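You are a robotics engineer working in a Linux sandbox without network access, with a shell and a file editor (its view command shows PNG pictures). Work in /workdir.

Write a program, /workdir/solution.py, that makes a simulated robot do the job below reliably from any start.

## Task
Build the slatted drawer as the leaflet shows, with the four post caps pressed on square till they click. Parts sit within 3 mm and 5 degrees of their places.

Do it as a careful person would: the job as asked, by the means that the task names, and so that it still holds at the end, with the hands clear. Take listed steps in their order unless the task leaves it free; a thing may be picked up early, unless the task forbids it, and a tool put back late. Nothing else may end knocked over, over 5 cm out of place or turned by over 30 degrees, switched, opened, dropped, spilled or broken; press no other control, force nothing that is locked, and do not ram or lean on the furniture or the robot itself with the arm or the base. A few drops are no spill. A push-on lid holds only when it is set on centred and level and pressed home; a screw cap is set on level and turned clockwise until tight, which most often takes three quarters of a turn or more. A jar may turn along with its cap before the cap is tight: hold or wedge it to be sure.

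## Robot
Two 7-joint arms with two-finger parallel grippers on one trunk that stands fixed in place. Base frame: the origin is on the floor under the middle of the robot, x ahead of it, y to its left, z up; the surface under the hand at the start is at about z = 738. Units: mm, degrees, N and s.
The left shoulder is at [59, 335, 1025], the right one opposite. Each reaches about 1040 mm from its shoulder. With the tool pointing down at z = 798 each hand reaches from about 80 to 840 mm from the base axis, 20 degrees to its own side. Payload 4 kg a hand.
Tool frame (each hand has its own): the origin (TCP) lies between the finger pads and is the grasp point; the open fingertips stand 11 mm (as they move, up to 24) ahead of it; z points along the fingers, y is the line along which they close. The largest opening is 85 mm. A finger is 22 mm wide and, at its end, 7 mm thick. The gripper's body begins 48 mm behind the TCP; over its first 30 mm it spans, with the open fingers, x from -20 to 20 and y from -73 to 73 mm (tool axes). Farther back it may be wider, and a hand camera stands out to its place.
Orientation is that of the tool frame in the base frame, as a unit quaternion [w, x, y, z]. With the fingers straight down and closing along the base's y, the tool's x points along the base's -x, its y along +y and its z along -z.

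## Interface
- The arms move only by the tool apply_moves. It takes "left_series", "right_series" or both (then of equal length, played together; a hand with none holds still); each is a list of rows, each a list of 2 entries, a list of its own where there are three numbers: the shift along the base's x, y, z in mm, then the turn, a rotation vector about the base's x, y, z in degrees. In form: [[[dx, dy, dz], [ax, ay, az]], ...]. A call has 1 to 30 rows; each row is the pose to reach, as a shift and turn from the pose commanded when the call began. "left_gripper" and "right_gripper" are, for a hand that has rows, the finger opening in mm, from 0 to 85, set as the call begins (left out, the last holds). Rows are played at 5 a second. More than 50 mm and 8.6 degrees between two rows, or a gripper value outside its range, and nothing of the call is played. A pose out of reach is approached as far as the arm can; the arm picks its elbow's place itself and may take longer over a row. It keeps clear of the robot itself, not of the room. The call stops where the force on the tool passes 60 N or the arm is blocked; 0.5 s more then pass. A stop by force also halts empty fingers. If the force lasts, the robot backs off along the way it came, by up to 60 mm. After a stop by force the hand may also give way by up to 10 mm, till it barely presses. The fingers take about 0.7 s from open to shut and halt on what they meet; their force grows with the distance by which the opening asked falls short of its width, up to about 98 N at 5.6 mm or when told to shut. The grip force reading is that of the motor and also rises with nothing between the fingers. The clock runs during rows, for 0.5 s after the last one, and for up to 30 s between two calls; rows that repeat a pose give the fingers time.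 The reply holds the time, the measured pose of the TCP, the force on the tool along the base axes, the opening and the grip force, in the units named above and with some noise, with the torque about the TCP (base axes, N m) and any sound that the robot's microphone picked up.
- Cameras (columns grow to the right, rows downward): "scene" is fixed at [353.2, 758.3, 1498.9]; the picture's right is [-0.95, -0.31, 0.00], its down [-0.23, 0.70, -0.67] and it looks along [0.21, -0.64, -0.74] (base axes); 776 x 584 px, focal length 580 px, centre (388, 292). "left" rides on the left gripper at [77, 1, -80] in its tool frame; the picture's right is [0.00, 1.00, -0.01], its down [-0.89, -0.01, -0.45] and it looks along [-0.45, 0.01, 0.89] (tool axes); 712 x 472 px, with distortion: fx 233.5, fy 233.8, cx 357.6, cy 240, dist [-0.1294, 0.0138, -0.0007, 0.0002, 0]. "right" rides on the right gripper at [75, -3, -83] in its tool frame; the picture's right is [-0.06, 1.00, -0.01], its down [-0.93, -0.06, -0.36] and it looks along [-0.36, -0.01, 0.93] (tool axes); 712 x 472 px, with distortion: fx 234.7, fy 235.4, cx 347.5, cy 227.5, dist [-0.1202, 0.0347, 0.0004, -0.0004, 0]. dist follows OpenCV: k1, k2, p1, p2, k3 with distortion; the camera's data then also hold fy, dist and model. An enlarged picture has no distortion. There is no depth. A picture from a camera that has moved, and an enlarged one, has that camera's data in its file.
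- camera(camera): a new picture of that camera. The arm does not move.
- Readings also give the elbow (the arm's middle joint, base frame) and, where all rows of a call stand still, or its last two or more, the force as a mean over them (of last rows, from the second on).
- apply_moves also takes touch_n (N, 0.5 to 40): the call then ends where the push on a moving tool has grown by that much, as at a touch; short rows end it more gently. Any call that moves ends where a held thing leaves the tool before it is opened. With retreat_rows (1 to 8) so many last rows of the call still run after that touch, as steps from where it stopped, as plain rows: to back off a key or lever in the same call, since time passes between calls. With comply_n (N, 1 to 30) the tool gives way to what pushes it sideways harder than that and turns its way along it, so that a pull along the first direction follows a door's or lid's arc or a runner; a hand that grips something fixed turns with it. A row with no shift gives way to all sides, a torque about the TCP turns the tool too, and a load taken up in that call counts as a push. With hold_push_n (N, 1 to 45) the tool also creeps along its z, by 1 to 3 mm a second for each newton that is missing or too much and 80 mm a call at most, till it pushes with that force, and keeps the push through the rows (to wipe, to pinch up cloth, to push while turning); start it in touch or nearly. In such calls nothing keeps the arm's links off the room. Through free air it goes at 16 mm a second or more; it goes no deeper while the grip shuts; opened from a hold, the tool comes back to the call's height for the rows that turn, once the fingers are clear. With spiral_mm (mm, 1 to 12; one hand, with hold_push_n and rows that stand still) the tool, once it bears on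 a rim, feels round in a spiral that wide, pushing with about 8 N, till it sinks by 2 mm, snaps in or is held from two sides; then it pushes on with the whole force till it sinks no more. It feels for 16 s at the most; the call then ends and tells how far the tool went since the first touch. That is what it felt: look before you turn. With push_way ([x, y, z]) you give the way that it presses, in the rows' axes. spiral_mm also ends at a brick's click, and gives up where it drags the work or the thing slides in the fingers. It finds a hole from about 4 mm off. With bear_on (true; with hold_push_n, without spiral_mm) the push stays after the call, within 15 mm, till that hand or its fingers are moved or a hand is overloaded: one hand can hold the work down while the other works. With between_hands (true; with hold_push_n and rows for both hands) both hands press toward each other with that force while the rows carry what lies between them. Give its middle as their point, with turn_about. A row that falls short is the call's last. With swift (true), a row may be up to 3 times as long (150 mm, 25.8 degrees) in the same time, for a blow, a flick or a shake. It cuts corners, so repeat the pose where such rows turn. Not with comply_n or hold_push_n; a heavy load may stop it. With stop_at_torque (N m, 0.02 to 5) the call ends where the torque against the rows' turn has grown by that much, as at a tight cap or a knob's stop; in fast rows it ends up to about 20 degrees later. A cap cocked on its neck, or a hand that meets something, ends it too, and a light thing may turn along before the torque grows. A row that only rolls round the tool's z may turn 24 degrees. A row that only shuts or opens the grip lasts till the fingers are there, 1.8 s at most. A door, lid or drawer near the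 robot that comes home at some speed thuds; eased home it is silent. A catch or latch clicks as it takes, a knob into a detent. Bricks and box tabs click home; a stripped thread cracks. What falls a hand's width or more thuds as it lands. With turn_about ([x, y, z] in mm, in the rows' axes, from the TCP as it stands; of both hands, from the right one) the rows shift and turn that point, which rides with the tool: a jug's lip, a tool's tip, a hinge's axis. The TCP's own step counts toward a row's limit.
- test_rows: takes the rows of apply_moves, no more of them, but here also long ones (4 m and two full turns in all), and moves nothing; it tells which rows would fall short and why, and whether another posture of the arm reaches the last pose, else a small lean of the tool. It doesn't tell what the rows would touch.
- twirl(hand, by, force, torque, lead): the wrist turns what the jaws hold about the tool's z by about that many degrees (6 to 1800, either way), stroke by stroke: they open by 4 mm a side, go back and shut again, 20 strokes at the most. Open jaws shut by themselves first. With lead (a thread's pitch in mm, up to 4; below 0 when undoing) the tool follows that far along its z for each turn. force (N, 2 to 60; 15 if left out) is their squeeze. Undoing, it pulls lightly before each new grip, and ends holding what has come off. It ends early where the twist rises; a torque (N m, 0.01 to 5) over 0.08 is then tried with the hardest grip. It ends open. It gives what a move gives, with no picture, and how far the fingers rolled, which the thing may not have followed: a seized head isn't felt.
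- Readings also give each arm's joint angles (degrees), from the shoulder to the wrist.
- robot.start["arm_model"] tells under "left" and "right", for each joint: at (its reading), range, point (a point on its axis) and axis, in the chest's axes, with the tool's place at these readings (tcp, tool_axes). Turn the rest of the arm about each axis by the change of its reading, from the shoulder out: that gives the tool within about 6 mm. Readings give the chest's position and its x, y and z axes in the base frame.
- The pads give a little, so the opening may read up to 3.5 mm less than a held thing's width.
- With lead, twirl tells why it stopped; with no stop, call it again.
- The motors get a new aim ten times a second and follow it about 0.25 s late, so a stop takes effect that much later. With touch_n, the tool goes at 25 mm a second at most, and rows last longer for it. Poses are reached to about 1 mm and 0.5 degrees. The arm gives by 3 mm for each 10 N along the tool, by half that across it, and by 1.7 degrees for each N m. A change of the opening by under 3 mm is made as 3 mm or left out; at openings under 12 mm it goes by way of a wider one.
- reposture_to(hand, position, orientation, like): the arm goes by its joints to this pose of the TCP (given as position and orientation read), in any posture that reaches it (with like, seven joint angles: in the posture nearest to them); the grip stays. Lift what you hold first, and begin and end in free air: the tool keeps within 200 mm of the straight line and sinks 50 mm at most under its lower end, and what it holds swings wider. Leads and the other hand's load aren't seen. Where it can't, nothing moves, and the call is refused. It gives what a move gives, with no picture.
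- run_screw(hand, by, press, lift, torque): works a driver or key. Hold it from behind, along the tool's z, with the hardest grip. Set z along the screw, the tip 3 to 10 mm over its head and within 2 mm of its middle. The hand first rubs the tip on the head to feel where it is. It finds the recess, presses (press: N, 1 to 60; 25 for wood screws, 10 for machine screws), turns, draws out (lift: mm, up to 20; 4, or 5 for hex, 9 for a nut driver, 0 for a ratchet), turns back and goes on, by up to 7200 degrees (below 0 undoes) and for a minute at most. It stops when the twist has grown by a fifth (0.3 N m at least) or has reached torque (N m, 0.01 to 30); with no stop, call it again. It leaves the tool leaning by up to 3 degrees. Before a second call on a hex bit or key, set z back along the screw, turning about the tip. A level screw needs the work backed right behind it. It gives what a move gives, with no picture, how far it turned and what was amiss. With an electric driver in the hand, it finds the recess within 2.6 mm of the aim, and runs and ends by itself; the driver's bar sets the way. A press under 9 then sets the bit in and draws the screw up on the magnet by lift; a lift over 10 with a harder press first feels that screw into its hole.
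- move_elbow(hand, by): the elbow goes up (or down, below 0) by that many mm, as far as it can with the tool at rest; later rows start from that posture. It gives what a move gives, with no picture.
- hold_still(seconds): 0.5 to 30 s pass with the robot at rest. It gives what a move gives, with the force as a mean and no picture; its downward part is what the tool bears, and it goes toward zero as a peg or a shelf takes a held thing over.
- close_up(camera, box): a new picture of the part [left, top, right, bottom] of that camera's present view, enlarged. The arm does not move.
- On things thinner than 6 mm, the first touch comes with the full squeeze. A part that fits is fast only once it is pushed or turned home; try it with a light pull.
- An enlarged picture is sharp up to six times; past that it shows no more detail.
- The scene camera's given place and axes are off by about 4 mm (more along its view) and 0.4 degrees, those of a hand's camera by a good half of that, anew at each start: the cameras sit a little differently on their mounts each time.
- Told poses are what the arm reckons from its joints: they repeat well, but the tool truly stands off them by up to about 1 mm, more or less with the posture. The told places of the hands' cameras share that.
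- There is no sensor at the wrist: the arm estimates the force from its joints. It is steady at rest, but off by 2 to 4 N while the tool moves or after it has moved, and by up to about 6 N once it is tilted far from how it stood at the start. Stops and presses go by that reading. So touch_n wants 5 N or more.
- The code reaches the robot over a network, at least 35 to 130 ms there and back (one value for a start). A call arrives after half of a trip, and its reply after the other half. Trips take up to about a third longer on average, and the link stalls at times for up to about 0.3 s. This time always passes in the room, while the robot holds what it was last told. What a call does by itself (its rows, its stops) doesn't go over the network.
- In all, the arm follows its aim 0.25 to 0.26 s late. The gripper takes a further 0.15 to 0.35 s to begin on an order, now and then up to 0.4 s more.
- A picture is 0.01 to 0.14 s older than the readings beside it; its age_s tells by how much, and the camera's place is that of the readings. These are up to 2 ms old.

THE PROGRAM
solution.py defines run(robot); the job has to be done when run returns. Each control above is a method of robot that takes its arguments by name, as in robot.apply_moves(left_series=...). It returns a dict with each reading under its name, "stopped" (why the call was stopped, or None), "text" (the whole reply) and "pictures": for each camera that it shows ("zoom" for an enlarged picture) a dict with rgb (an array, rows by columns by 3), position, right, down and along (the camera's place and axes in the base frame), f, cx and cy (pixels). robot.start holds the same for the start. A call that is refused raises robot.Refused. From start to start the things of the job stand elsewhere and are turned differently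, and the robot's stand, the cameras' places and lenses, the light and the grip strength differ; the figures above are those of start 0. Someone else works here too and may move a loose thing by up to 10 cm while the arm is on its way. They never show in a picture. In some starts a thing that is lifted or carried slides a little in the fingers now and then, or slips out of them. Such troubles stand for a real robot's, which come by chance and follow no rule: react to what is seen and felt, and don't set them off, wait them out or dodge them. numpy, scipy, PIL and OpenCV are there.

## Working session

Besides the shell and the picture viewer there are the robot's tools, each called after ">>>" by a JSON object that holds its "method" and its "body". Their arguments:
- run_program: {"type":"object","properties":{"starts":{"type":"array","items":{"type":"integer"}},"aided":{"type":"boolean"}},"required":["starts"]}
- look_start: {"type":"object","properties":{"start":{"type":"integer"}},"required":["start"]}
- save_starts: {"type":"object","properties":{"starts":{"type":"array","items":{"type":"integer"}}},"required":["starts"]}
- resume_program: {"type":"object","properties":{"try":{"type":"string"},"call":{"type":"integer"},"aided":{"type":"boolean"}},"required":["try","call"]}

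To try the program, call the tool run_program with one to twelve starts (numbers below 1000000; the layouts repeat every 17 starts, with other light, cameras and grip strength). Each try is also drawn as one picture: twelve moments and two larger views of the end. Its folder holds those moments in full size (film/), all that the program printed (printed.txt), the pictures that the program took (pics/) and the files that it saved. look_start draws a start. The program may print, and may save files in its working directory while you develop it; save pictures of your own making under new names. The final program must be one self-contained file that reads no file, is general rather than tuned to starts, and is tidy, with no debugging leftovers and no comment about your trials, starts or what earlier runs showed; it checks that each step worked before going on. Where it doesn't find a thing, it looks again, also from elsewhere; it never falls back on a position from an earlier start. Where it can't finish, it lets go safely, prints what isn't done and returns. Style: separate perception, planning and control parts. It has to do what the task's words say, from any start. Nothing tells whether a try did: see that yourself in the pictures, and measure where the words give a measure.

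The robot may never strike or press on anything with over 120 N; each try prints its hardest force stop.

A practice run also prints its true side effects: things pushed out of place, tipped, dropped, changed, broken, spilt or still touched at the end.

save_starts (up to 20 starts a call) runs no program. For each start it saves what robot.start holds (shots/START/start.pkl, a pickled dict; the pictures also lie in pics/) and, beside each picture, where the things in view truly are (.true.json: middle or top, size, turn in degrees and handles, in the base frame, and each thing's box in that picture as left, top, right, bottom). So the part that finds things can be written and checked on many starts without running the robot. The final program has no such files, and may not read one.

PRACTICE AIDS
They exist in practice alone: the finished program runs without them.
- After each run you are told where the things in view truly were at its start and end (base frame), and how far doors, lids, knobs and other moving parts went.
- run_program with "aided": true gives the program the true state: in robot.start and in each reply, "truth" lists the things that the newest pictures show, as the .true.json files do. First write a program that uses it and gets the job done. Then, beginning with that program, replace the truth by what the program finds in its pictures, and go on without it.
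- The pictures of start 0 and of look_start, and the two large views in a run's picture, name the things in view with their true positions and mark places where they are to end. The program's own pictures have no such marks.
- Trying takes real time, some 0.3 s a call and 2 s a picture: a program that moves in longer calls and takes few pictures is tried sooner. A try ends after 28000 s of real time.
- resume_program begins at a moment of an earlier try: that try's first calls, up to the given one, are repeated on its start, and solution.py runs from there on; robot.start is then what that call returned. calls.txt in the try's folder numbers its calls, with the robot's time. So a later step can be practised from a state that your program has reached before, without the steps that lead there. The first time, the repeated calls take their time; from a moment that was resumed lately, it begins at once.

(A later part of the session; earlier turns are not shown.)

```bash
cd /workdir && ls runs | tail -8 && wc -l src/*.py dev/*.py && for s in 12 1 16; do echo == $s; grep -E 'TRY|SEATED|pressed|!' runs/009_start$s/log.txt | cut -c1-220; done
```

```text
007_start12
007_start4
008_start1
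008_start12
008_start4
009_start1
009_start12
009_start16
   150 src/a_geometry.py
   219 src/b_models.py
   475 src/c_perception.py
   169 src/d_scene.py
   271 src/e_planning.py
   103 src/f_control.py
   240 src/g_job.py
    59 dev/base0.py
    42 dev/col.py
    47 dev/collect.py
     7 dev/ed.py
    17 dev/lib.py
    11 dev/mont.py
    24 dev/reach.py
    35 dev/rect.py
    53 dev/replay.py
    22 dev/sheet.py
    25 dev/t1.py
    38 dev/t2.py
     9 dev/t3.py
    27 dev/t4.py
    13 dev/t5.py
    61 dev/tail.py
     9 dev/v1.py
    21 dev/v2.py
    37 dev/x1.py
  2184 total
== 12
  2   10.2    ! reposture_to 
 68  142.7   TRY corner post (1, 0) 6N short 12.8 [0.1 0.6] [0.6, 0.5, 1.7] [-0.15, 0.16, 0.17]
 69  144.6   TRY corner post (1, 0) more short 12.8 [0. 1.] [0.8, 0.9, 2.4] [-0.21, 0.1, 0.15]
 70  149.6    ! apply_moves the left tool went since the first touch: [-2.6, -1.3, -13.5] / stopped in row 5 (left hand): it sank and bears again, or is held from two sides; the commanded pose is now the measured one
 70  149.6   TRY corner post (1, 0) spiral short -0.4 [-0.9 -1.6] [0.1, 1.0, 0.5] [-0.25, 0.08, 0.2]
 74  154.3   TRY corner post (-1, 0) 6N short -0.4 [-0.2  0.2] [0.4, 0.4, 1.3] [-0.29, 0.17, 0.11]
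 78  158.2   TRY corner post (0, 1) 6N short 11.6 [-0.5 -0.7] [0.2, 0.6, -0.5] [-0.05, 0.24, 0.05]
 79  160.6   TRY corner post (0, 1) more short -0.2 [-0.2 -0. ] [-1.9, 0.6, 8.0] [0.08, 0.15, 0.12]
 83  165.4   TRY corner post (0, -1) 6N short -0.3 [-0.1  0.2] [0.8, 0.3, 1.0] [-0.03, 0.24, 0.15]
 87  170.1   TRY corner post (0, 0) 6N short -0.5 [-0.4  0. ] [-0.7, 1.0, 0.8] [-0.09, 0.07, 0.16]
 88  170.1   SEATED in-hand error [ 0.8  0.8 -0.3]
104  205.2   TRY corner post (2, 0) 6N short 11.7 [-0.6 -0.5] [-0.2, -0.6, -1.3] [0.03, -0.17, -0.06]
105  207.2   TRY corner post (2, 0) more short 12.0 [0.4 0.4] [-0.8, -0.4, -2.3] [0.04, -0.19, 0.11]
106  210.5    ! apply_moves the right tool went since the first touch: [1.6, 0.7, -12.1] / stopped in row 5 (right hand): it sank and bears again, or is held from two sides; the commanded pose is now the measured one
106  210.5   TRY corner post (2, 0) spiral short -0.6 [1.1 1.7] [-1.4, 0.1, 0.5] [-0.16, -0.16, 0.04]
110  214.5   TRY corner post (-2, 0) 6N short 11.9 [ 1.1 -0.3] [-0.2, 1.4, 0.8] [-0.21, -0.1, 0.01]
111  216.9   TRY corner post (-2, 0) more short -0.5 [-0.1 -0.1] [-1.9, -0.4, 4.5] [-0.05, 0.07, -0.02]
115  220.8   TRY corner post (0, 2) 6N short 12.5 [0.2 0. ] [-0.3, 0.0, -1.2] [-0.17, -0.11, 0.04]
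116  222.9   TRY corner post (0, 2) more short 12.5 [ 0.4 -0.1] [-0.5, 0.2, -1.3] [-0.14, -0.11, -0.06]
117  230.1    ! apply_moves the right tool went since the first touch: [-5.0, -1.4, -13.6] / stopped in row 5 (right hand): it sank and bears again, or is held from two sides; the commanded pose is now the measured one
117  230.1   TRY corner post (0, 2) spiral short -1.0 [-1.4 -4.2] [0.0, 0.2, -0.5] [-0.07, 0.05, 0.07]
121  234.8   TRY corner post (0, -2) 6N short -0.7 [0.  0.4] [0.7, -0.4, 3.2] [-0.1, 0.19, 0.08]
125  239.6   TRY corner post (0, 0) 6N short -0.6 [ 0.5 -0.2] [-1.1, 0.1, 4.2] [-0.21, 0.08, 0.11]
126  239.6   SEATED in-hand error [-0.6  0.3 -0.6]
140  267.8   TRY corner post (3, 0) 6N short 14.0 [-0.2  0.2] [-0.7, 0.7, 0.0] [-0.05, -0.13, -0.05]
141  269.8   TRY corner post (3, 0) more short 14.0 [0.4 0.3] [0.1, 0.7, -0.8] [-0.06, 0.01, -0.03]
142  276.3    ! apply_moves the right tool went since the first touch: [2.6, -5.2, -13.5] / stopped in row 5 (right hand): it sank and bears again, or is held from two sides; the commanded pose is now the measured one
142  276.3   TRY corner post (3, 0) spiral short 0.5 [-4.   2.9] [-2.5, 0.0, -1.2] [-0.03, -0.14, 0.12]
146  280.1   TRY corner post (0, -3) 6N short 13.8 [ 0.2 -0. ] [-0.4, -0.2, -1.0] [-0.02, 0.0, 0.07]
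147  282.2   TRY corner post (0, -3) more short 13.8 [ 0.5 -0. ] [-0.5, 0.0, -0.5] [0.07, -0.09, -0.03]
148  288.2    ! apply_moves the right tool went since the first touch: [3.2, -3.3, -13.5] / stopped in row 5 (right hand): it sank and bears again, or is held from two sides; the commanded pose is now the measured one
148  288.2   TRY corner post (0, -3) spiral short 0.4 [-2.3  3.9] [0.4, -1.0, 0.0] [0.08, 0.09, 0.01]
152  293.1   TRY corner post (0, 0) 6N short 0.2 [-0.2  0.5] [0.2, 0.7, -1.3] [-0.18, -0.19, 0.08]
153  293.1   SEATED in-hand error [ 0.2 -0.5 -0.1]
166  317.0   TRY corner post (0, 0) 6N short 0.6 [0.2 0.9] [-0.8, 0.8, -1.4] [-0.07, -0.23, -0.03]
167  317.0   SEATED in-hand error [-1.3 -0.8  0.8]
184  357.7   TRY short slat (1.2, 0) 6N short -0.6 [-0.2 -0.8] [1.1, 0.5, 1.5] [0.0, 0.21, 0.1]
188  362.3   TRY short slat (-1.2, 0) 6N short 86.8 [-0.2 -1.7] [0.0, 0.0, 0.2] [0.01, 0.08, -0.01]
189  363.7   TRY short slat (-1.2, 0) more short 86.6 [ 0.5 -0.9] [0.1, 1.2, 2.6] [-0.12, 0.07, 0.1]
190  380.7    ! apply_moves the left tool went since the first touch: [0.3, 0.1, -0.3]
190  380.7   TRY short slat (-1.2, 0) spiral short 86.1 [ 0.7 -1.4] [1.7, -0.1, 8.2] [0.54, 0.17, -0.05]
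191  381.9   TRY short slat (-1.2, 0) after short 85.8 [ 0.5 -1.5] [0.2, 0.1, 2.6] [0.28, 0.23, -0.04]
195  386.1   TRY short slat (0, 1.2) 6N short 87.2 [0.6 0.9] [0.3, 1.8, 1.5] [-0.01, 0.03, -0.03]
196  387.5   TRY short slat (0, 1.2) more short 86.8 [0.2 1. ] [-0.2, 2.2, 0.2] [-0.31, 0.01, 0.11]
197  397.1    ! apply_moves the left tool went since the first touch: [0.5, 0.0, -80.0]
197  397.1   TRY short slat (0, 1.2) spiral short 6.8 [ 0.5 -0.1] [1.2, 0.3, 0.7] [-0.01, 0.27, 0.25]
198  398.8   TRY short slat (0, 1.2) after short -0.3 [ 1.  -0.5] [0.9, -0.2, -0.1] [0.18, 0.16, 0.07]
203  409.8   TRY short slat (0, -1.2) 6N short -0.1 [ 0.3 -0.2] [-0.1, 0.7, 1.2] [0.06, 0.25, 0.1]
208  420.9   TRY short slat (0, 0) 6N short -0.3 [ 0.  -0.2] [0.1, 0.8, 0.3] [0.11, 0.01, -0.03]
209  420.9   SEATED in-hand error [-0.5  0.4 -0.1]
225  457.8   TRY short slat (0, 2.2) 6N short -0.3 [ 0.1 -0.5] [1.5, 0.8, 1.6] [0.04, 0.07, 0.02]
229  462.4   TRY short slat (0, -2.2) 6N short 87.0 [ 0.  -1.4] [0.0, 1.0, 1.1] [-0.1, 0.1, 0.03]
230  464.0   TRY short slat (0, -2.2) more short 87.0 [-0.1 -1.1] [-0.1, 0.0, 0.2] [0.11, -0.1, -0.06]
231  477.0    ! apply_moves the left tool went since the first touch: [-3.6, 1.0, -80.1]
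231  477.0   TRY short slat (0, -2.2) spiral short 7.1 [-0.9  2.1] [-0.2, 0.3, 0.0] [0.03, -0.11, 0.21]
232  478.6   TRY short slat (0, -2.2) after short -0.4 [-0.6  1.9] [-0.5, 1.1, 5.3] [-0.17, 0.04, 0.12]
236  483.3   TRY short slat (2.4, 0) 6N short 86.4 [-0.  -0.1] [1.0, 1.1, 0.9] [-0.13, 0.4, -0.06]
237  484.9   TRY short slat (2.4, 0) more short 86.0 [ 0.1 -0.7] [1.3, 0.2, 0.4] [0.03, 0.16, 0.02]
238  502.1    ! apply_moves the left tool went since the first touch: [-2.1, -0.9, -0.3]
238  502.1   TRY short slat (2.4, 0) spiral short 85.6 [1.  1.5] [1.1, 2.7, 7.8] [-0.51, 0.41, 0.1]
239  503.3   TRY short slat (2.4, 0) after short 85.5 [-0.3  1.7] [1.5, 0.9, 1.3] [-0.14, 0.3, 0.07]
243  507.4   TRY short slat (-2.4, 0) 6N short 86.2 [0.2 0.2] [-0.2, 0.2, 1.4] [0.14, 0.06, 0.02]
244  509.1   TRY short slat (-2.4, 0) more short 86.1 [-0.1  0.9] [0.6, 0.5, 0.8] [0.02, 0.16, 0.02]
245  526.3    ! apply_moves the left tool went since the first touch: [0.5, 0.0, 0.1]
245  526.3   TRY short slat (-2.4, 0) spiral short 86.1 [-0.2  0.1] [3.5, -0.7, 8.6] [0.41, 0.27, -0.07]
246  527.6   TRY short slat (-2.4, 0) after short 85.5 [ 0.2 -0.8] [1.3, 0.9, 0.7] [0.08, 0.35, 0.14]
251  538.4   TRY short slat (0, 0) 6N short -1.1 [ 0. -0.] [0.4, 1.4, 1.5] [-0.08, 0.27, 0.1]
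252  538.4   SEATED in-hand error [ 0.1 -0.4 -1. ]
266  565.8   TRY long slat (0, 1.2) 6N short -1.2 [ 0.5 -0.5] [0.8, 1.3, -0.2] [-0.01, 0.33, 0.01]
271  576.9   TRY long slat (0, -1.2) 6N short -1.1 [0.8 0.1] [1.1, 0.5, 0.8] [-0.08, 0.33, 0.1]
276  588.1   TRY long slat (0, 0) 6N short -1.4 [ 0.3 -0.3] [0.2, 0.0, 0.7] [0.25, 0.02, 0.11]
277  588.1   SEATED in-hand error [-0.6  0.3 -1. ]
291  615.6   TRY long slat (0, 2.5) 6N short -0.2 [-0.4 -0.3] [0.0, -0.4, 1.5] [0.22, 0.02, 0.07]
295  620.0   TRY long slat (2.4, 0) 6N short 86.8 [ 0.4 -0.6] [1.2, 0.3, 0.5] [0.09, 0.31, 0.04]
296  621.4   TRY long slat (2.4, 0) more short 86.9 [ 1.  -0.2] [1.0, 0.7, 2.1] [-0.06, 0.23, 0.12]
297  631.9    ! apply_moves the left tool went since the first touch: [-3.4, -2.3, -10.5] / stopped in row 5 (left hand): it sank and bears again, or is held from two sides; the commanded pose is now the measured one
297  631.9   TRY long slat (2.4, 0) spiral short 76.2 [-2.4  2.4] [1.3, 0.2, -0.4] [0.1, 0.27, 0.07]
298  633.1   TRY long slat (2.4, 0) after short 75.9 [-1.4  2.6] [1.0, 0.7, 0.2] [0.1, 0.26, 0.06]
303  643.9   TRY long slat (0, 0) 6N short 0.1 [0.8 0.4] [1.0, 0.3, 1.5] [0.07, 0.26, -0.05]
304  643.9   SEATED in-hand error [-0.6 -0.3  0.2]
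317  665.8   TRY divider (0, 0) 6N short 0.5 [0.1 0.4] [0.5, 0.3, 0.0] [0.03, 0.2, 0.09]
318  665.8   SEATED in-hand error [-0.5 -0.8  0.7]
331  692.6   TRY long slat (0, 0) 6N short -0.0 [-0.1  0.2] [1.1, 0.8, 0.7] [0.03, 0.21, 0.02]
332  692.6   SEATED in-hand error [ 0.4  0.2 -0.2]
346  722.4   TRY short slat (0, 0) 6N short 0.5 [-0.1 -0.5] [0.4, -0.4, 0.6] [0.21, 0.12, 0.12]
347  722.4   SEATED in-hand error [-0.3  0.9 -0. ]
361  752.1   TRY long slat (0, 0) 6N short 0.5 [0.4 0.2] [0.3, 0.1, 1.3] [0.22, 0.05, 0.11]
362  752.1   SEATED in-hand error [-0.9  0.2  0.4]
376  781.1   TRY short slat (0, 0) 6N short 0.8 [-0.3 -0.1] [2.0, 0.3, 0.5] [-0.01, 0.21, -0.04]
377  781.1   SEATED in-hand error [ 0.5  0.5 -0.2]
393  817.0   TRY divider (0, 1.2) 6N short 0.1 [ 0.7 -0.3] [0.4, 0.5, 1.5] [0.15, 0.2, 0.04]
397  822.7   TRY divider (1.2, 0) 6N short 82.4 [ 1.3 -0.1] [1.1, -0.7, 0.3] [0.21, 0.4, 0.05]
398  824.7   TRY divider (1.2, 0) more short 81.9 [ 1.6 -1.5] [1.5, 0.1, 1.1] [-0.2, 0.46, 0.06]
399  841.9    ! apply_moves the left tool went since the first touch: [0.5, 0.6, -0.2]
399  841.9   TRY divider (1.2, 0) spiral short 81.5 [ 0.4 -1.5] [0.5, -0.6, 7.5] [-0.19, 0.38, -0.05]
400  843.1   TRY divider (1.2, 0) after short 81.5 [ 0.1 -1.5] [2.4, 0.2, 2.0] [-0.17, 0.33, -0.05]
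405  854.6   TRY divider (0, 0) 6N short 0.0 [-0.   0.3] [-0.2, 0.2, -0.9] [0.11, 0.0, 0.11]
406  854.6   SEATED in-hand error [ 0.5  0.5 -0.2]
419  877.4   TRY post cap (0, 0) 6N short 1.2 [0.3 0.2] [0.9, -0.4, 0.8] [-0.01, 0.31, 0.16]
420  877.4   SEATED in-hand error [-1.4 -0.2  1.5]
421  880.8    ! apply_moves heard: snap
421  880.8   pressed False [566.7 171.9 871.2] [-8.2, 2.6, 34.7]
== 1
 66  127.9   TRY corner post (1, 0) 6N short 3.8 [-0.5 -0.7] [1.4, -0.1, 0.7] [-0.05, 0.22, 0.06]
 70  131.3   TRY corner post (-1, 0) 6N short 15.4 [0.1 0.5] [1.2, 1.0, -0.3] [-0.09, 0.09, -0.01]
 71  134.2   TRY corner post (-1, 0) more short 4.0 [-0.4  0.3] [-1.1, 1.2, 1.2] [-0.1, -0.1, -0.07]
 75  138.4   TRY corner post (0, 1) 6N short 4.3 [-0.5  0.7] [0.3, -0.2, 0.2] [0.25, 0.09, 0.08]
 76  140.1   TRY corner post (0, 1) more short 4.2 [-0.8  0.8] [-3.5, -0.6, 13.7] [0.4, 0.3, 0.06]
 77  156.9    ! apply_moves the left tool went since the first touch: [0.9, 0.2, -0.1]
 77  156.9   TRY corner post (0, 1) spiral short 4.1 [-0.9  1.6] [-3.3, 3.8, 8.3] [0.07, 0.14, 0.11]
 78  158.1   TRY corner post (0, 1) after short 4.0 [-0.8  1.5] [-1.8, 0.7, 0.5] [-0.12, -0.09, 0.13]
 82  162.2   TRY corner post (0, -1) 6N short 4.3 [-0.2  0.5] [0.4, 0.2, 1.2] [-0.03, 0.11, 0.01]
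 83  164.0   TRY corner post (0, -1) more short 4.2 [-0.6  0.8] [-3.5, -0.4, 14.5] [0.19, 0.2, 0.04]
 84  180.8    ! apply_moves the left tool went since the first touch: [0.5, 0.4, -0.1]
 84  180.8   TRY corner post (0, -1) spiral short 4.4 [-0.5  1.4] [-0.5, 3.2, 7.7] [-0.06, 0.02, -0.02]
 85  181.9   TRY corner post (0, -1) after short 4.4 [-0.7  0.8] [0.5, 1.9, 1.1] [-0.16, 0.04, 0.02]
 89  186.1   TRY corner post (0, 0) 6N short 4.0 [-1.5 -0.6] [1.2, 0.8, 0.9] [-0.09, 0.11, 0.24]
 90  187.6   TRY corner post (0, 0) more short 4.0 [-1.7 -0.3] [-2.9, 0.5, 14.6] [0.01, 0.29, 0.26]
 91  204.4    ! apply_moves the left tool went since the first touch: [0.8, 0.1, 0.0]
 91  204.4   TRY corner post (0, 0) spiral short 4.2 [-1.8  0.7] [-2.2, 0.6, 9.4] [0.27, 0.19, 0.05]
 92  205.6   TRY corner post (0, 0) after short 4.2 [-2.   0.4] [0.4, -0.3, 1.6] [0.34, 0.13, 0.05]
 93  205.6   SEATED in-hand error [0.4 0.6 3.9]
106  230.3   TRY corner post (2, 0) 6N short 2.1 [0.5 0.2] [0.4, 0.7, 2.5] [-0.09, -0.07, 0.25]
110  233.6   TRY corner post (-2, 0) 6N short 15.3 [0.3 0.2] [1.2, 1.2, 2.0] [-0.12, 0.2, 0.17]
111  235.3   TRY corner post (-2, 0) more short 15.3 [0.7 0.6] [0.1, 1.4, 2.7] [-0.12, 0.05, 0.07]
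112  239.1    ! apply_moves the left tool went since the first touch: [2.0, 1.7, -13.1] / stopped in row 5 (left hand): it sank and bears again, or is held from two sides; the commanded pose is now the measured one
112  239.1   TRY corner post (-2, 0) spiral short 2.3 [ 3.2 -0.6] [2.1, -0.6, 1.7] [-0.07, 0.22, -0.06]
116  243.5   TRY corner post (0, 2) 6N short 2.2 [ 0.2 -0.1] [0.5, 0.6, -0.8] [-0.02, 0.23, 0.06]
120  247.8   TRY corner post (0, -2) 6N short 1.9 [0.7 0.6] [0.3, 0.2, 0.7] [-0.06, 0.14, 0.12]
124  252.2   TRY corner post (0, 0) 6N short 2.2 [0.8 0.5] [0.3, 0.3, 1.7] [-0.16, 0.03, 0.09]
125  252.2   SEATED in-hand error [-1.2 -0.4  2.2]
138  274.2   TRY corner post (3, 0) 6N short 12.2 [0.  0.2] [0.3, -0.8, 1.8] [0.19, -0.16, -0.1]
139  276.7   TRY corner post (3, 0) more short 12.1 [0.5 1. ] [0.8, -0.6, 1.6] [0.2, 0.01, -0.14]
140  293.9    ! apply_moves the left tool went since the first touch: [0.2, -0.2, 0.0]
140  293.9   TRY corner post (3, 0) spiral short 12.1 [0.8 1.2] [0.5, -0.8, 10.2] [-0.23, 0.24, 0.02]
141  295.2   TRY corner post (3, 0) after short 12.0 [ 1.3 -0.6] [1.6, -0.2, 2.5] [-0.13, 0.2, 0.01]
145  298.8   TRY corner post (0, -3) 6N short 12.5 [ 0.1 -1.3] [0.0, 0.4, 1.9] [0.03, -0.07, 0.14]
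146  300.9   TRY corner post (0, -3) more short 12.4 [ 0.3 -0.7] [0.4, 0.9, 1.7] [-0.04, -0.01, 0.1]
147  307.5    ! apply_moves the left tool went since the first touch: [-1.8, -3.2, -13.1] / stopped in row 5 (left hand): it sank and bears again, or is held from two sides; the commanded pose is now the measured one
147  307.5   TRY corner post (0, -3) spiral short -0.8 [-2.   1.7] [0.9, 0.3, 1.7] [-0.15, 0.22, 0.07]
151  311.3   TRY corner post (0, 0) 6N short 10.1 [-0.5  0.2] [0.5, -0.7, 0.5] [0.08, 0.11, 0.18]
152  313.4   TRY corner post (0, 0) more short 10.8 [0.2 0.3] [1.3, -0.2, 1.3] [0.08, 0.18, 0.2]
153  316.6    ! apply_moves the left tool went since the first touch: [0.3, 0.9, -11.7] / stopped in row 5 (left hand): it sank and bears again, or is held from two sides; the commanded pose is now the measured one
153  316.6   TRY corner post (0, 0) spiral short -1.3 [ 0.3 -0.4] [-1.6, 0.2, 0.6] [-0.08, -0.28, 0.07]
154  316.6   SEATED in-hand error [ 0.8  0.2 -0.9]
167  338.0   TRY corner post (0, 0) 6N short 1.2 [-0.1 -0.6] [-1.6, 0.4, 0.1] [0.04, -0.25, 0.15]
168  338.0   SEATED in-hand error [-0.7  1.7  1.9]
< truncated lines 185-234 >
...   TRY short slat (-2.4, 0) more short 63.1 [-0.4  0.6] [0.6, -0.6, 1.2] [-0.13, 0.14, 0.0]
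305  701.9    ! apply_moves the left tool went since the first touch: [2.8, 3.2, -12.3] / stopped in row 5 (left hand): it sank and bears again, or is held from two sides; the commanded pose is now the measured one
305  701.9   TRY short slat (-2.4, 0) spiral short 50.4 [ 4.4 -1.5] [-0.1, 0.0, 1.9] [-0.22, -0.19, -0.04]
306  703.1   TRY short slat (-2.4, 0) after short 50.0 [ 5.4 -1.8] [-0.3, -0.5, 1.5] [-0.16, -0.13, -0.17]
310  709.2   TRY short slat (0, 0) 6N short 61.9 [0.1 0.5] [0.2, 0.3, -0.6] [0.0, 0.23, 0.13]
311  710.9   TRY short slat (0, 0) more short 54.0 [-0.8 -0.9] [1.2, -1.2, 1.5] [0.0, 0.22, -0.01]
312  719.3    ! apply_moves the left tool went since the first touch: [-1.2, 1.2, -35.1] / stopped in row 5 (left hand): it sank and bears again, or is held from two sides; the commanded pose is now the measured one
312  719.3   TRY short slat (0, 0) spiral short 18.6 [ 0.1 -1.7] [0.8, 0.2, -0.1] [-0.07, 0.11, 0.05]
313  720.4   TRY short slat (0, 0) after short 18.6 [-0.  -1.3] [1.1, 0.4, 0.9] [-0.17, 0.15, 0.0]
314  720.4   SEATED in-hand error [-0.3  1.7 18.2]
327  740.7   TRY divider (0, 0) 6N short 0.9 [-0.1  0.5] [0.5, 1.3, 1.3] [-0.1, 0.12, -0.02]
328  740.7   SEATED in-hand error [ 0.4 -0.2  1.2]
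342  765.1   TRY long slat (0, 0) 6N short 41.9 [-0.  -0.2] [-0.7, -0.5, -0.2] [0.01, -0.15, 0.0]
343  770.7   TRY long slat (0, 0) more short -0.5 [ 0.4 -0.5] [-0.3, -0.2, 7.4] [0.49, 0.05, 0.21]
344  770.7   SEATED in-hand error [-0.2 -0.3 -0.1]
357  794.1   TRY long slat (0, 0) 6N short 1.8 [-0.1 -0.7] [1.4, 0.6, 1.1] [-0.16, 0.37, 0.06]
358  794.1   SEATED in-hand error [0.  0.6 1.3]
371  818.2   TRY short slat (0, 0) 6N short -0.6 [ 0.5 -0.2] [-0.6, 1.0, 4.5] [-0.14, 0.0, 0.17]
372  818.2   SEATED in-hand error [-1.6 -0.3 -0.3]
385  843.5   TRY short slat (0, 0) 6N short 1.9 [0.2 0.4] [1.2, -1.2, 2.8] [0.27, 0.06, 0.18]
386  843.5   SEATED in-hand error [-0.3 -0.5  1.8]
400  872.4   TRY divider (0, 1.2) 6N short -0.0 [ 0.9 -0.5] [-0.5, 0.4, 0.5] [0.01, -0.01, 0.15]
405  883.0   TRY divider (1.2, 0) 6N short 9.7 [0.4 0.1] [-0.1, 0.3, 1.3] [-0.12, 0.16, 0.03]
406  885.2   TRY divider (1.2, 0) more short -0.0 [ 0. -0.] [-1.9, -0.4, 8.7] [0.11, 0.57, 0.15]
411  896.6   TRY divider (0, 0) 6N short -0.0 [ 0.6 -0. ] [0.3, -0.1, 1.0] [-0.02, 0.11, 0.08]
412  896.6   SEATED in-hand error [-0.8  0.5 -0.4]
== 16
 20   26.4    ! reposture_to 
 67  127.8   TRY corner post (1, 0) 6N short 0.5 [-0.5  0.2] [-0.8, -0.7, 0.7] [0.07, -0.1, -0.03]
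 71  132.4   TRY corner post (-1, 0) 6N short 0.6 [-0.3  0.7] [-2.0, -1.0, 1.3] [0.04, -0.16, -0.01]
 75  137.1   TRY corner post (0, 1) 6N short 0.7 [-0.1  0.3] [-0.2, 0.1, 1.6] [-0.15, 0.03, 0.0]
 79  141.7   TRY corner post (0, -1) 6N short 0.6 [-0.5  0.4] [-0.4, -0.1, 1.5] [0.05, -0.13, 0.18]
 83  146.3   TRY corner post (0, 0) 6N short 0.9 [-0.3  0.1] [-0.8, -0.2, 2.0] [-0.07, -0.04, 0.2]
 84  146.3   SEATED in-hand error [-0.2  0.8  0.8]
 99  179.3   TRY corner post (2, 0) 6N short -0.7 [-0.3 -0.2] [-0.7, -0.1, 2.2] [0.11, -0.3, 0.0]
103  183.1   TRY corner post (-2, 0) 6N short 14.1 [ 0.4 -0.5] [-1.5, 0.0, 1.1] [-0.03, -0.44, 0.02]
104  185.0   TRY corner post (-2, 0) more short 13.7 [ 0.6 -0.2] [-0.5, -0.1, 0.1] [0.03, -0.27, 0.03]
105  190.8    ! apply_moves the right tool went since the first touch: [3.5, -0.8, -14.4] / stopped in row 5 (right hand): it sank and bears again, or is held from two sides; the commanded pose is now the measured one
105  190.8   TRY corner post (-2, 0) spiral short -0.6 [4.5 0. ] [-0.7, 0.6, 3.1] [-0.01, -0.09, -0.05]
109  194.6   TRY corner post (0, 2) 6N short 13.6 [-0.2 -0. ] [-1.0, -0.3, 1.5] [0.16, -0.34, -0.01]
110  196.5   TRY corner post (0, 2) more short 12.9 [ 1.  -0.4] [-1.2, 0.2, 0.8] [0.16, -0.33, 0.06]
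111  202.5    ! apply_moves the right tool went since the first touch: [2.0, -1.6, -13.8] / stopped in row 5 (right hand): it sank and bears again, or is held from two sides; the commanded pose is now the measured one
111  202.5   TRY corner post (0, 2) spiral short -0.5 [2.8 1. ] [0.4, -0.5, 2.7] [0.09, -0.12, 0.06]
115  206.4   TRY corner post (0, -2) 6N short 13.0 [-0.  -0.5] [-1.4, 0.2, 2.3] [-0.02, -0.21, 0.01]
116  208.3   TRY corner post (0, -2) more short 12.9 [ 0.7 -0.4] [-0.5, -0.4, 1.5] [0.07, -0.19, 0.0]
117  218.1    ! apply_moves the right tool went since the first touch: [2.5, -1.3, -10.4] / stopped in row 5 (right hand): it sank and bears again, or is held from two sides; the commanded pose is now the measured one
117  218.1   TRY corner post (0, -2) spiral short 2.5 [3.1 0.9] [1.3, 0.2, 1.1] [0.01, 0.03, 0.15]
121  221.8   TRY corner post (0, 0) 6N short 12.7 [ 0.4 -0.2] [-0.8, -0.5, 1.3] [0.16, -0.28, 0.13]
122  223.7   TRY corner post (0, 0) more short 12.6 [ 0.7 -0.2] [0.3, -1.2, 0.4] [0.32, -0.17, 0.05]
123  234.9    ! apply_moves the right tool went since the first touch: [2.5, -3.0, -7.9] / stopped in row 5 (right hand): it sank and bears again, or is held from two sides; the commanded pose is now the measured one
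123  234.9   TRY corner post (0, 0) spiral short 4.6 [3.5 2.4] [0.2, -0.7, 1.9] [0.37, -0.3, 0.02]
124  236.0   TRY corner post (0, 0) after short 4.6 [3.5 2.4] [-0.3, -1.2, 2.0] [0.37, -0.27, 0.02]
125  236.0   SEATED in-hand error [-11.9   0.5   4.8]
138  257.6   TRY corner post (3, 0) 6N short 10.8 [-0.  -0.1] [0.1, 0.6, 2.1] [0.13, -0.17, 0.1]
139  259.6   TRY corner post (3, 0) more short 10.6 [-0.1 -1. ] [0.2, 1.9, 1.4] [0.17, -0.2, 0.0]
140  276.8    ! apply_moves the right tool went since the first touch: [0.6, 0.0, -0.1]
140  276.8   TRY corner post (3, 0) spiral short 10.4 [ 0.8 -0.9] [-2.5, -2.2, 7.6] [0.05, -0.23, -0.14]
141  278.0   TRY corner post (3, 0) after short 10.5 [ 0.4 -1. ] [-1.0, -1.4, 0.1] [0.13, -0.29, -0.14]
145  281.8   TRY corner post (0, -3) 6N short 11.2 [-0.3 -0.3] [0.2, -1.1, 2.6] [0.1, -0.04, 0.05]
146  283.8   TRY corner post (0, -3) more short 11.2 [-0.3 -0.5] [0.4, -0.9, 2.0] [0.18, 0.05, 0.01]
147  300.9    ! apply_moves the right tool went since the first touch: [0.0, 0.0, -0.1]
147  300.9   TRY corner post (0, -3) spiral short 11.0 [-0.6 -0.6] [-1.9, 0.2, 9.0] [0.03, -0.19, 0.04]
148  302.1   TRY corner post (0, -3) after short 11.0 [-0.6 -0.2] [0.0, 1.0, 1.7] [-0.03, -0.15, 0.03]
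152  305.9   TRY corner post (0, 0) 6N short 11.3 [0.3 0.8] [-0.5, 0.2, 2.8] [0.17, -0.28, 0.14]
153  307.8   TRY corner post (0, 0) more short 11.4 [1.  0.6] [-0.5, 0.3, 2.7] [0.23, -0.22, 0.06]
154  325.0    ! apply_moves the right tool went since the first touch: [0.6, -0.4, 0.0]
154  325.0   TRY corner post (0, 0) spiral short 11.3 [1.5 1. ] [-1.3, -0.5, 8.1] [-0.12, -0.17, -0.08]
155  326.1   TRY corner post (0, 0) after short 11.3 [0.7 1.1] [-0.4, 1.1, 0.8] [-0.17, -0.03, -0.11]
156  326.1   SEATED in-hand error [ 0.   0.3 10.9]
169  347.2   TRY corner post (0, 0) 6N short 1.2 [-0.   0.2] [-1.6, 0.0, 2.1] [0.08, -0.38, 0.14]
170  347.2   SEATED in-hand error [-1.9  0.3  1.1]
185  381.6   TRY short slat (1.2, 0) 6N short -0.0 [0.6 0.3] [-0.5, 0.3, 1.1] [-0.12, 0.01, 0.16]
190  393.2   TRY short slat (-1.2, 0) 6N short -0.4 [0.2 0.4] [0.0, -0.2, 1.1] [0.07, -0.05, 0.07]
195  404.9   TRY short slat (0, 1.2) 6N short -0.7 [1. 0.] [0.5, 0.7, 0.9] [-0.09, 0.02, 0.17]
199  409.4   TRY short slat (0, -1.2) 6N short 94.3 [ 1.2 -0.2] [0.4, 0.8, 0.3] [-0.07, 0.11, -0.01]
201  420.7   TRY short slat (0, -1.2) more short -0.7 [1.2 0.2] [-2.1, 0.5, 7.0] [-0.13, -0.36, -0.07]
206  432.0   TRY short slat (0, 0) 6N short -0.7 [-0.7  0.1] [-0.9, 0.6, 1.7] [-0.01, -0.11, 0.04]
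207  432.0   SEATED in-hand error [-0.2 -0.4 -0.1]
220  454.8   TRY short slat (0, 2.2) 6N short 96.4 [-0.2  0.1] [1.0, 2.0, 2.0] [-0.21, 0.07, 0.02]
221  456.4   TRY short slat (0, 2.2) more short 95.9 [0.8 0.7] [0.2, 1.2, 0.7] [-0.22, 0.04, 0.06]
222  480.6    ! apply_moves the left tool went since the first touch: [-5.7, 2.5, -49.9]
222  480.6   TRY short slat (0, 2.2) spiral short 45.7 [-5.4 -0.7] [0.2, 0.6, 0.1] [-0.18, 0.07, -0.03]
223  482.9   TRY short slat (0, 2.2) after short 28.6 [-5.2 -1.3] [-0.2, 1.2, 1.5] [-0.07, -0.18, -0.01]
227  490.3   TRY short slat (0, -2.2) 6N short 57.6 [0.2 0.3] [1.4, 1.6, -0.1] [-0.36, 0.06, -0.04]
229  496.0   TRY short slat (0, -2.2) more short 22.8 [ 1.  -0.3] [0.0, 0.2, 1.1] [-0.18, 0.1, 0.08]
230  513.2    ! apply_moves the left tool went since the first touch: [3.1, 4.1, -15.0]
230  513.2   TRY short slat (0, -2.2) spiral short 7.2 [ 3.2 -4.6] [-2.5, 0.8, 7.5] [-0.09, 0.4, 0.06]
231  514.5   TRY short slat (0, -2.2) after short 5.3 [ 3.5 -4.6] [-1.1, 0.4, -0.1] [0.01, 0.2, 0.06]
235  520.2   TRY short slat (2.4, 0) 6N short 78.1 [ 1.1 -0.8] [0.0, -0.3, 0.3] [0.17, -0.03, -0.03]
237  528.3   TRY short slat (2.4, 0) more short 19.7 [ 0.2 -1.2] [0.1, -0.5, 0.6] [0.13, -0.06, -0.03]
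238  544.9    ! apply_moves the left tool went since the first touch: [-0.4, -2.5, -11.9] / stopped in row 5 (left hand): it sank and bears again, or is held from two sides; the commanded pose is now the measured one
238  544.9   TRY short slat (2.4, 0) spiral short 7.5 [0.9 1.8] [-0.8, 2.1, 1.2] [-0.1, 0.1, 0.03]
239  546.1   TRY short slat (2.4, 0) after short 7.0 [0.9 1.8] [-0.4, 1.0, -0.3] [0.06, 0.11, 0.05]
243  552.8   TRY short slat (-2.4, 0) 6N short 61.4 [1.1 0.5] [-0.6, 1.0, 1.6] [-0.13, -0.12, 0.18]
245  559.8   TRY short slat (-2.4, 0) more short 12.6 [ 0.9 -0. ] [0.1, 0.9, 0.0] [-0.02, -0.01, -0.01]
246  565.6    ! apply_moves the left tool went since the first touch: [0.9, 0.0, -9.8] / stopped in row 5 (left hand): it sank and bears again, or is held from two sides; the commanded pose is now the measured one
246  565.6   TRY short slat (-2.4, 0) spiral short 2.4 [ 1.9 -0.2] [0.3, 1.3, -0.6] [-0.01, 0.18, 0.14]
250  572.8   TRY short slat (0, 0) 6N short 61.8 [1.1 0.1] [-0.4, 0.1, -0.6] [-0.03, 0.02, -0.32]
252  579.8   TRY short slat (0, 0) more short 12.4 [ 0.8 -0.3] [-0.3, 0.8, 0.9] [-0.06, -0.12, -0.11]
253  587.1    ! apply_moves the left tool went since the first touch: [-1.9, 0.3, -10.9] / stopped in row 5 (left hand): it sank and bears again, or is held from two sides; the commanded pose is now the measured one
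253  587.1   TRY short slat (0, 0) spiral short 0.9 [-1.2 -0. ] [0.3, 0.8, 0.4] [-0.02, 0.2, -0.02]
254  587.1   SEATED in-hand error [6.7 0.4 0.9]
267  608.6   TRY long slat (0, 1.2) 6N short 95.2 [ 0.6 -1. ] [1.1, 1.8, 1.1] [-0.16, 0.19, -0.05]
269  619.9   TRY long slat (0, 1.2) more short -0.1 [ 0.5 -0.5] [0.0, 0.7, 7.2] [0.25, 0.04, 0.02]
274  631.2   TRY long slat (0, -1.2) 6N short 0.6 [ 1.  -0.3] [0.8, 0.9, 1.9] [-0.09, 0.1, 0.06]
279  642.6   TRY long slat (0, 0) 6N short 0.7 [ 0.5 -0. ] [0.9, 0.9, 1.9] [-0.13, 0.09, -0.04]
280  642.6   SEATED in-hand error [-1.   0.4  0.1]
294  670.5   TRY long slat (0, 2.5) 6N short 0.3 [-0.2 -0.4] [0.0, 0.4, 1.6] [-0.18, -0.12, 0.03]
298  675.4   TRY long slat (2.4, 0) 6N short 91.1 [-0.1 -0.4] [0.7, 0.5, -0.8] [-0.07, 0.04, -0.08]
299  680.0   TRY long slat (2.4, 0) more short 59.6 [-0.6 -0.7] [-0.3, 0.8, 0.0] [-0.05, 0.02, 0.02]
300  695.1    ! apply_moves the left tool went since the first touch: [0.4, 3.1, -42.9] / stopped in row 5 (left hand): it sank and bears again, or is held from two sides; the commanded pose is now the measured one
300  695.1   TRY long slat (2.4, 0) spiral short 16.3 [-3.3 -0.7] [0.9, 0.2, 0.7] [-0.08, 0.11, 0.07]
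301  696.4   TRY long slat (2.4, 0) after short 14.5 [-2.9 -0.6] [0.8, -0.8, -0.3] [0.25, 0.11, 0.12]
305  703.4   TRY long slat (0, 0) 6N short 65.4 [ 0.7 -0.3] [0.1, 0.4, -0.9] [0.03, 0.12, -0.04]
306  705.7   TRY long slat (0, 0) more short 57.3 [ 0.3 -0.4] [0.0, 0.4, 1.0] [-0.14, -0.04, 0.01]
307  716.6    ! apply_moves the left tool went since the first touch: [-1.7, 1.3, -40.5] / stopped in row 5 (left hand): it sank and bears again, or is held from two sides; the commanded pose is now the measured one
307  716.6   TRY long slat (0, 0) spiral short 16.2 [-0.7  1.4] [0.8, -1.4, 1.4] [0.13, -0.13, 0.07]
308  717.9   TRY long slat (0, 0) after short 13.8 [-1.   1.8] [-0.1, 0.3, -0.8] [-0.08, -0.05, -0.1]
309  717.9   SEATED in-hand error [ 6.3 -3.1 18.9]
323  742.2   TRY divider (0, 0) 6N short 0.5 [ 0.4 -0. ] [0.1, 1.0, 0.6] [-0.22, 0.09, 0.02]
324  742.2   SEATED in-hand error [-0.2  0.2  1.1]
337  765.7   TRY long slat (0, 0) 6N short 6.0 [0.2 0.3] [0.9, 1.3, 2.7] [-0.2, 0.04, 0.16]
338  767.5   TRY long slat (0, 0) more short 5.1 [0.  0.9] [0.3, 0.2, 2.2] [0.08, 0.0, 0.05]
339  784.7    ! apply_moves the left tool went since the first touch: [1.1, -0.8, -1.8]
339  784.7   TRY long slat (0, 0) spiral short 3.4 [-0.5  2.5] [-0.7, -0.9, 6.7] [0.07, -0.04, 0.32]
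340  784.7   SEATED in-hand error [-0.6  2.9  4.6]
353  809.4   TRY short slat (0, 0) 6N short 51.1 [0.3 0.4] [0.2, 0.0, 1.0] [0.06, 0.14, 0.07]
354  810.9   TRY short slat (0, 0) more short 51.0 [0.5 0.6] [0.3, 1.1, 0.9] [-0.11, 0.17, 0.07]
355  826.4    ! apply_moves the left tool went since the first touch: [-1.9, 1.5, -16.7] / stopped in row 5 (left hand): it sank and bears again, or is held from two sides; the commanded pose is now the measured one
355  826.4   TRY short slat (0, 0) spiral short 34.4 [-1.7 -0.5] [0.1, 0.1, 0.9] [0.05, 0.09, -0.1]
356  827.5   TRY short slat (0, 0) after short 33.6 [-1.4 -0.1] [0.0, 0.4, -0.1] [0.03, 0.1, -0.02]
357  827.5   SEATED in-hand error [12.3 -3.6 31.9]
370  849.2   TRY short slat (0, 0) 6N short 54.9 [ 0.2 -0.3] [0.5, 0.4, 0.4] [0.01, 0.15, 0.08]
371  850.8   TRY short slat (0, 0) more short 54.8 [0.4 0.1] [0.5, 1.3, 0.1] [-0.08, 0.09, 0.07]
372  856.8    ! apply_moves the left tool went since the first touch: [-0.6, 0.4, -13.5] / stopped in row 5 (left hand): it sank and bears again, or is held from two sides; the commanded pose is now the measured one
372  856.8   TRY short slat (0, 0) spiral short 41.3 [-0.6  0.2] [-0.3, 0.2, 0.0] [-0.03, -0.1, 0.01]
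373  858.1   TRY short slat (0, 0) after short 40.4 [-0.4 -0.3] [-0.4, 0.7, -0.1] [-0.17, -0.07, -0.09]
374  858.1   SEATED in-hand error [ 2.4 -0.1 41.1]
387  882.5   TRY long slat (0, 0) 6N short -0.2 [ 0.2 -0.7] [0.7, 0.9, 1.9] [-0.03, 0.14, 0.09]
388  882.5   SEATED in-hand error [ 0.   0.6 -0. ]
402  910.0   TRY divider (0, 1.2) 6N short 10.4 [ 0.6 -0.3] [-0.4, 0.8, 1.9] [-0.07, 0.05, 0.0]
403  912.4   TRY divider (0, 1.2) more short -2.4 [ 0.3 -0.3] [1.0, 0.0, 3.0] [0.16, 0.22, 0.08]
408  924.0   TRY divider (1.2, 0) 6N short 8.2 [-0.4 -0.2] [-1.3, 0.7, 1.2] [-0.04, -0.19, 0.09]
409  926.1   TRY divider (1.2, 0) more short -2.2 [ 0.1 -0.4] [-0.5, 0.5, 4.6] [0.19, 0.14, 0.05]
414  938.2   TRY divider (0, 0) 6N short 1.3 [ 1.3 -0.4] [0.4, 0.4, 0.0] [-0.13, -0.06, -0.06]
415  938.2   SEATED in-hand error [-1.7 -0.6  0.4]
428  957.6   TRY post cap (0, 0) 6N short 8.2 [ 0.7 -0.5] [-0.3, 0.3, 1.1] [-0.07, 0.0, 0.12]
429  957.6   SEATED in-hand error [-0.1  0.   7.4]
430  960.9   pressed False [443.1 -67.7 878.9] [0.2, -0.3, 11.4]
```

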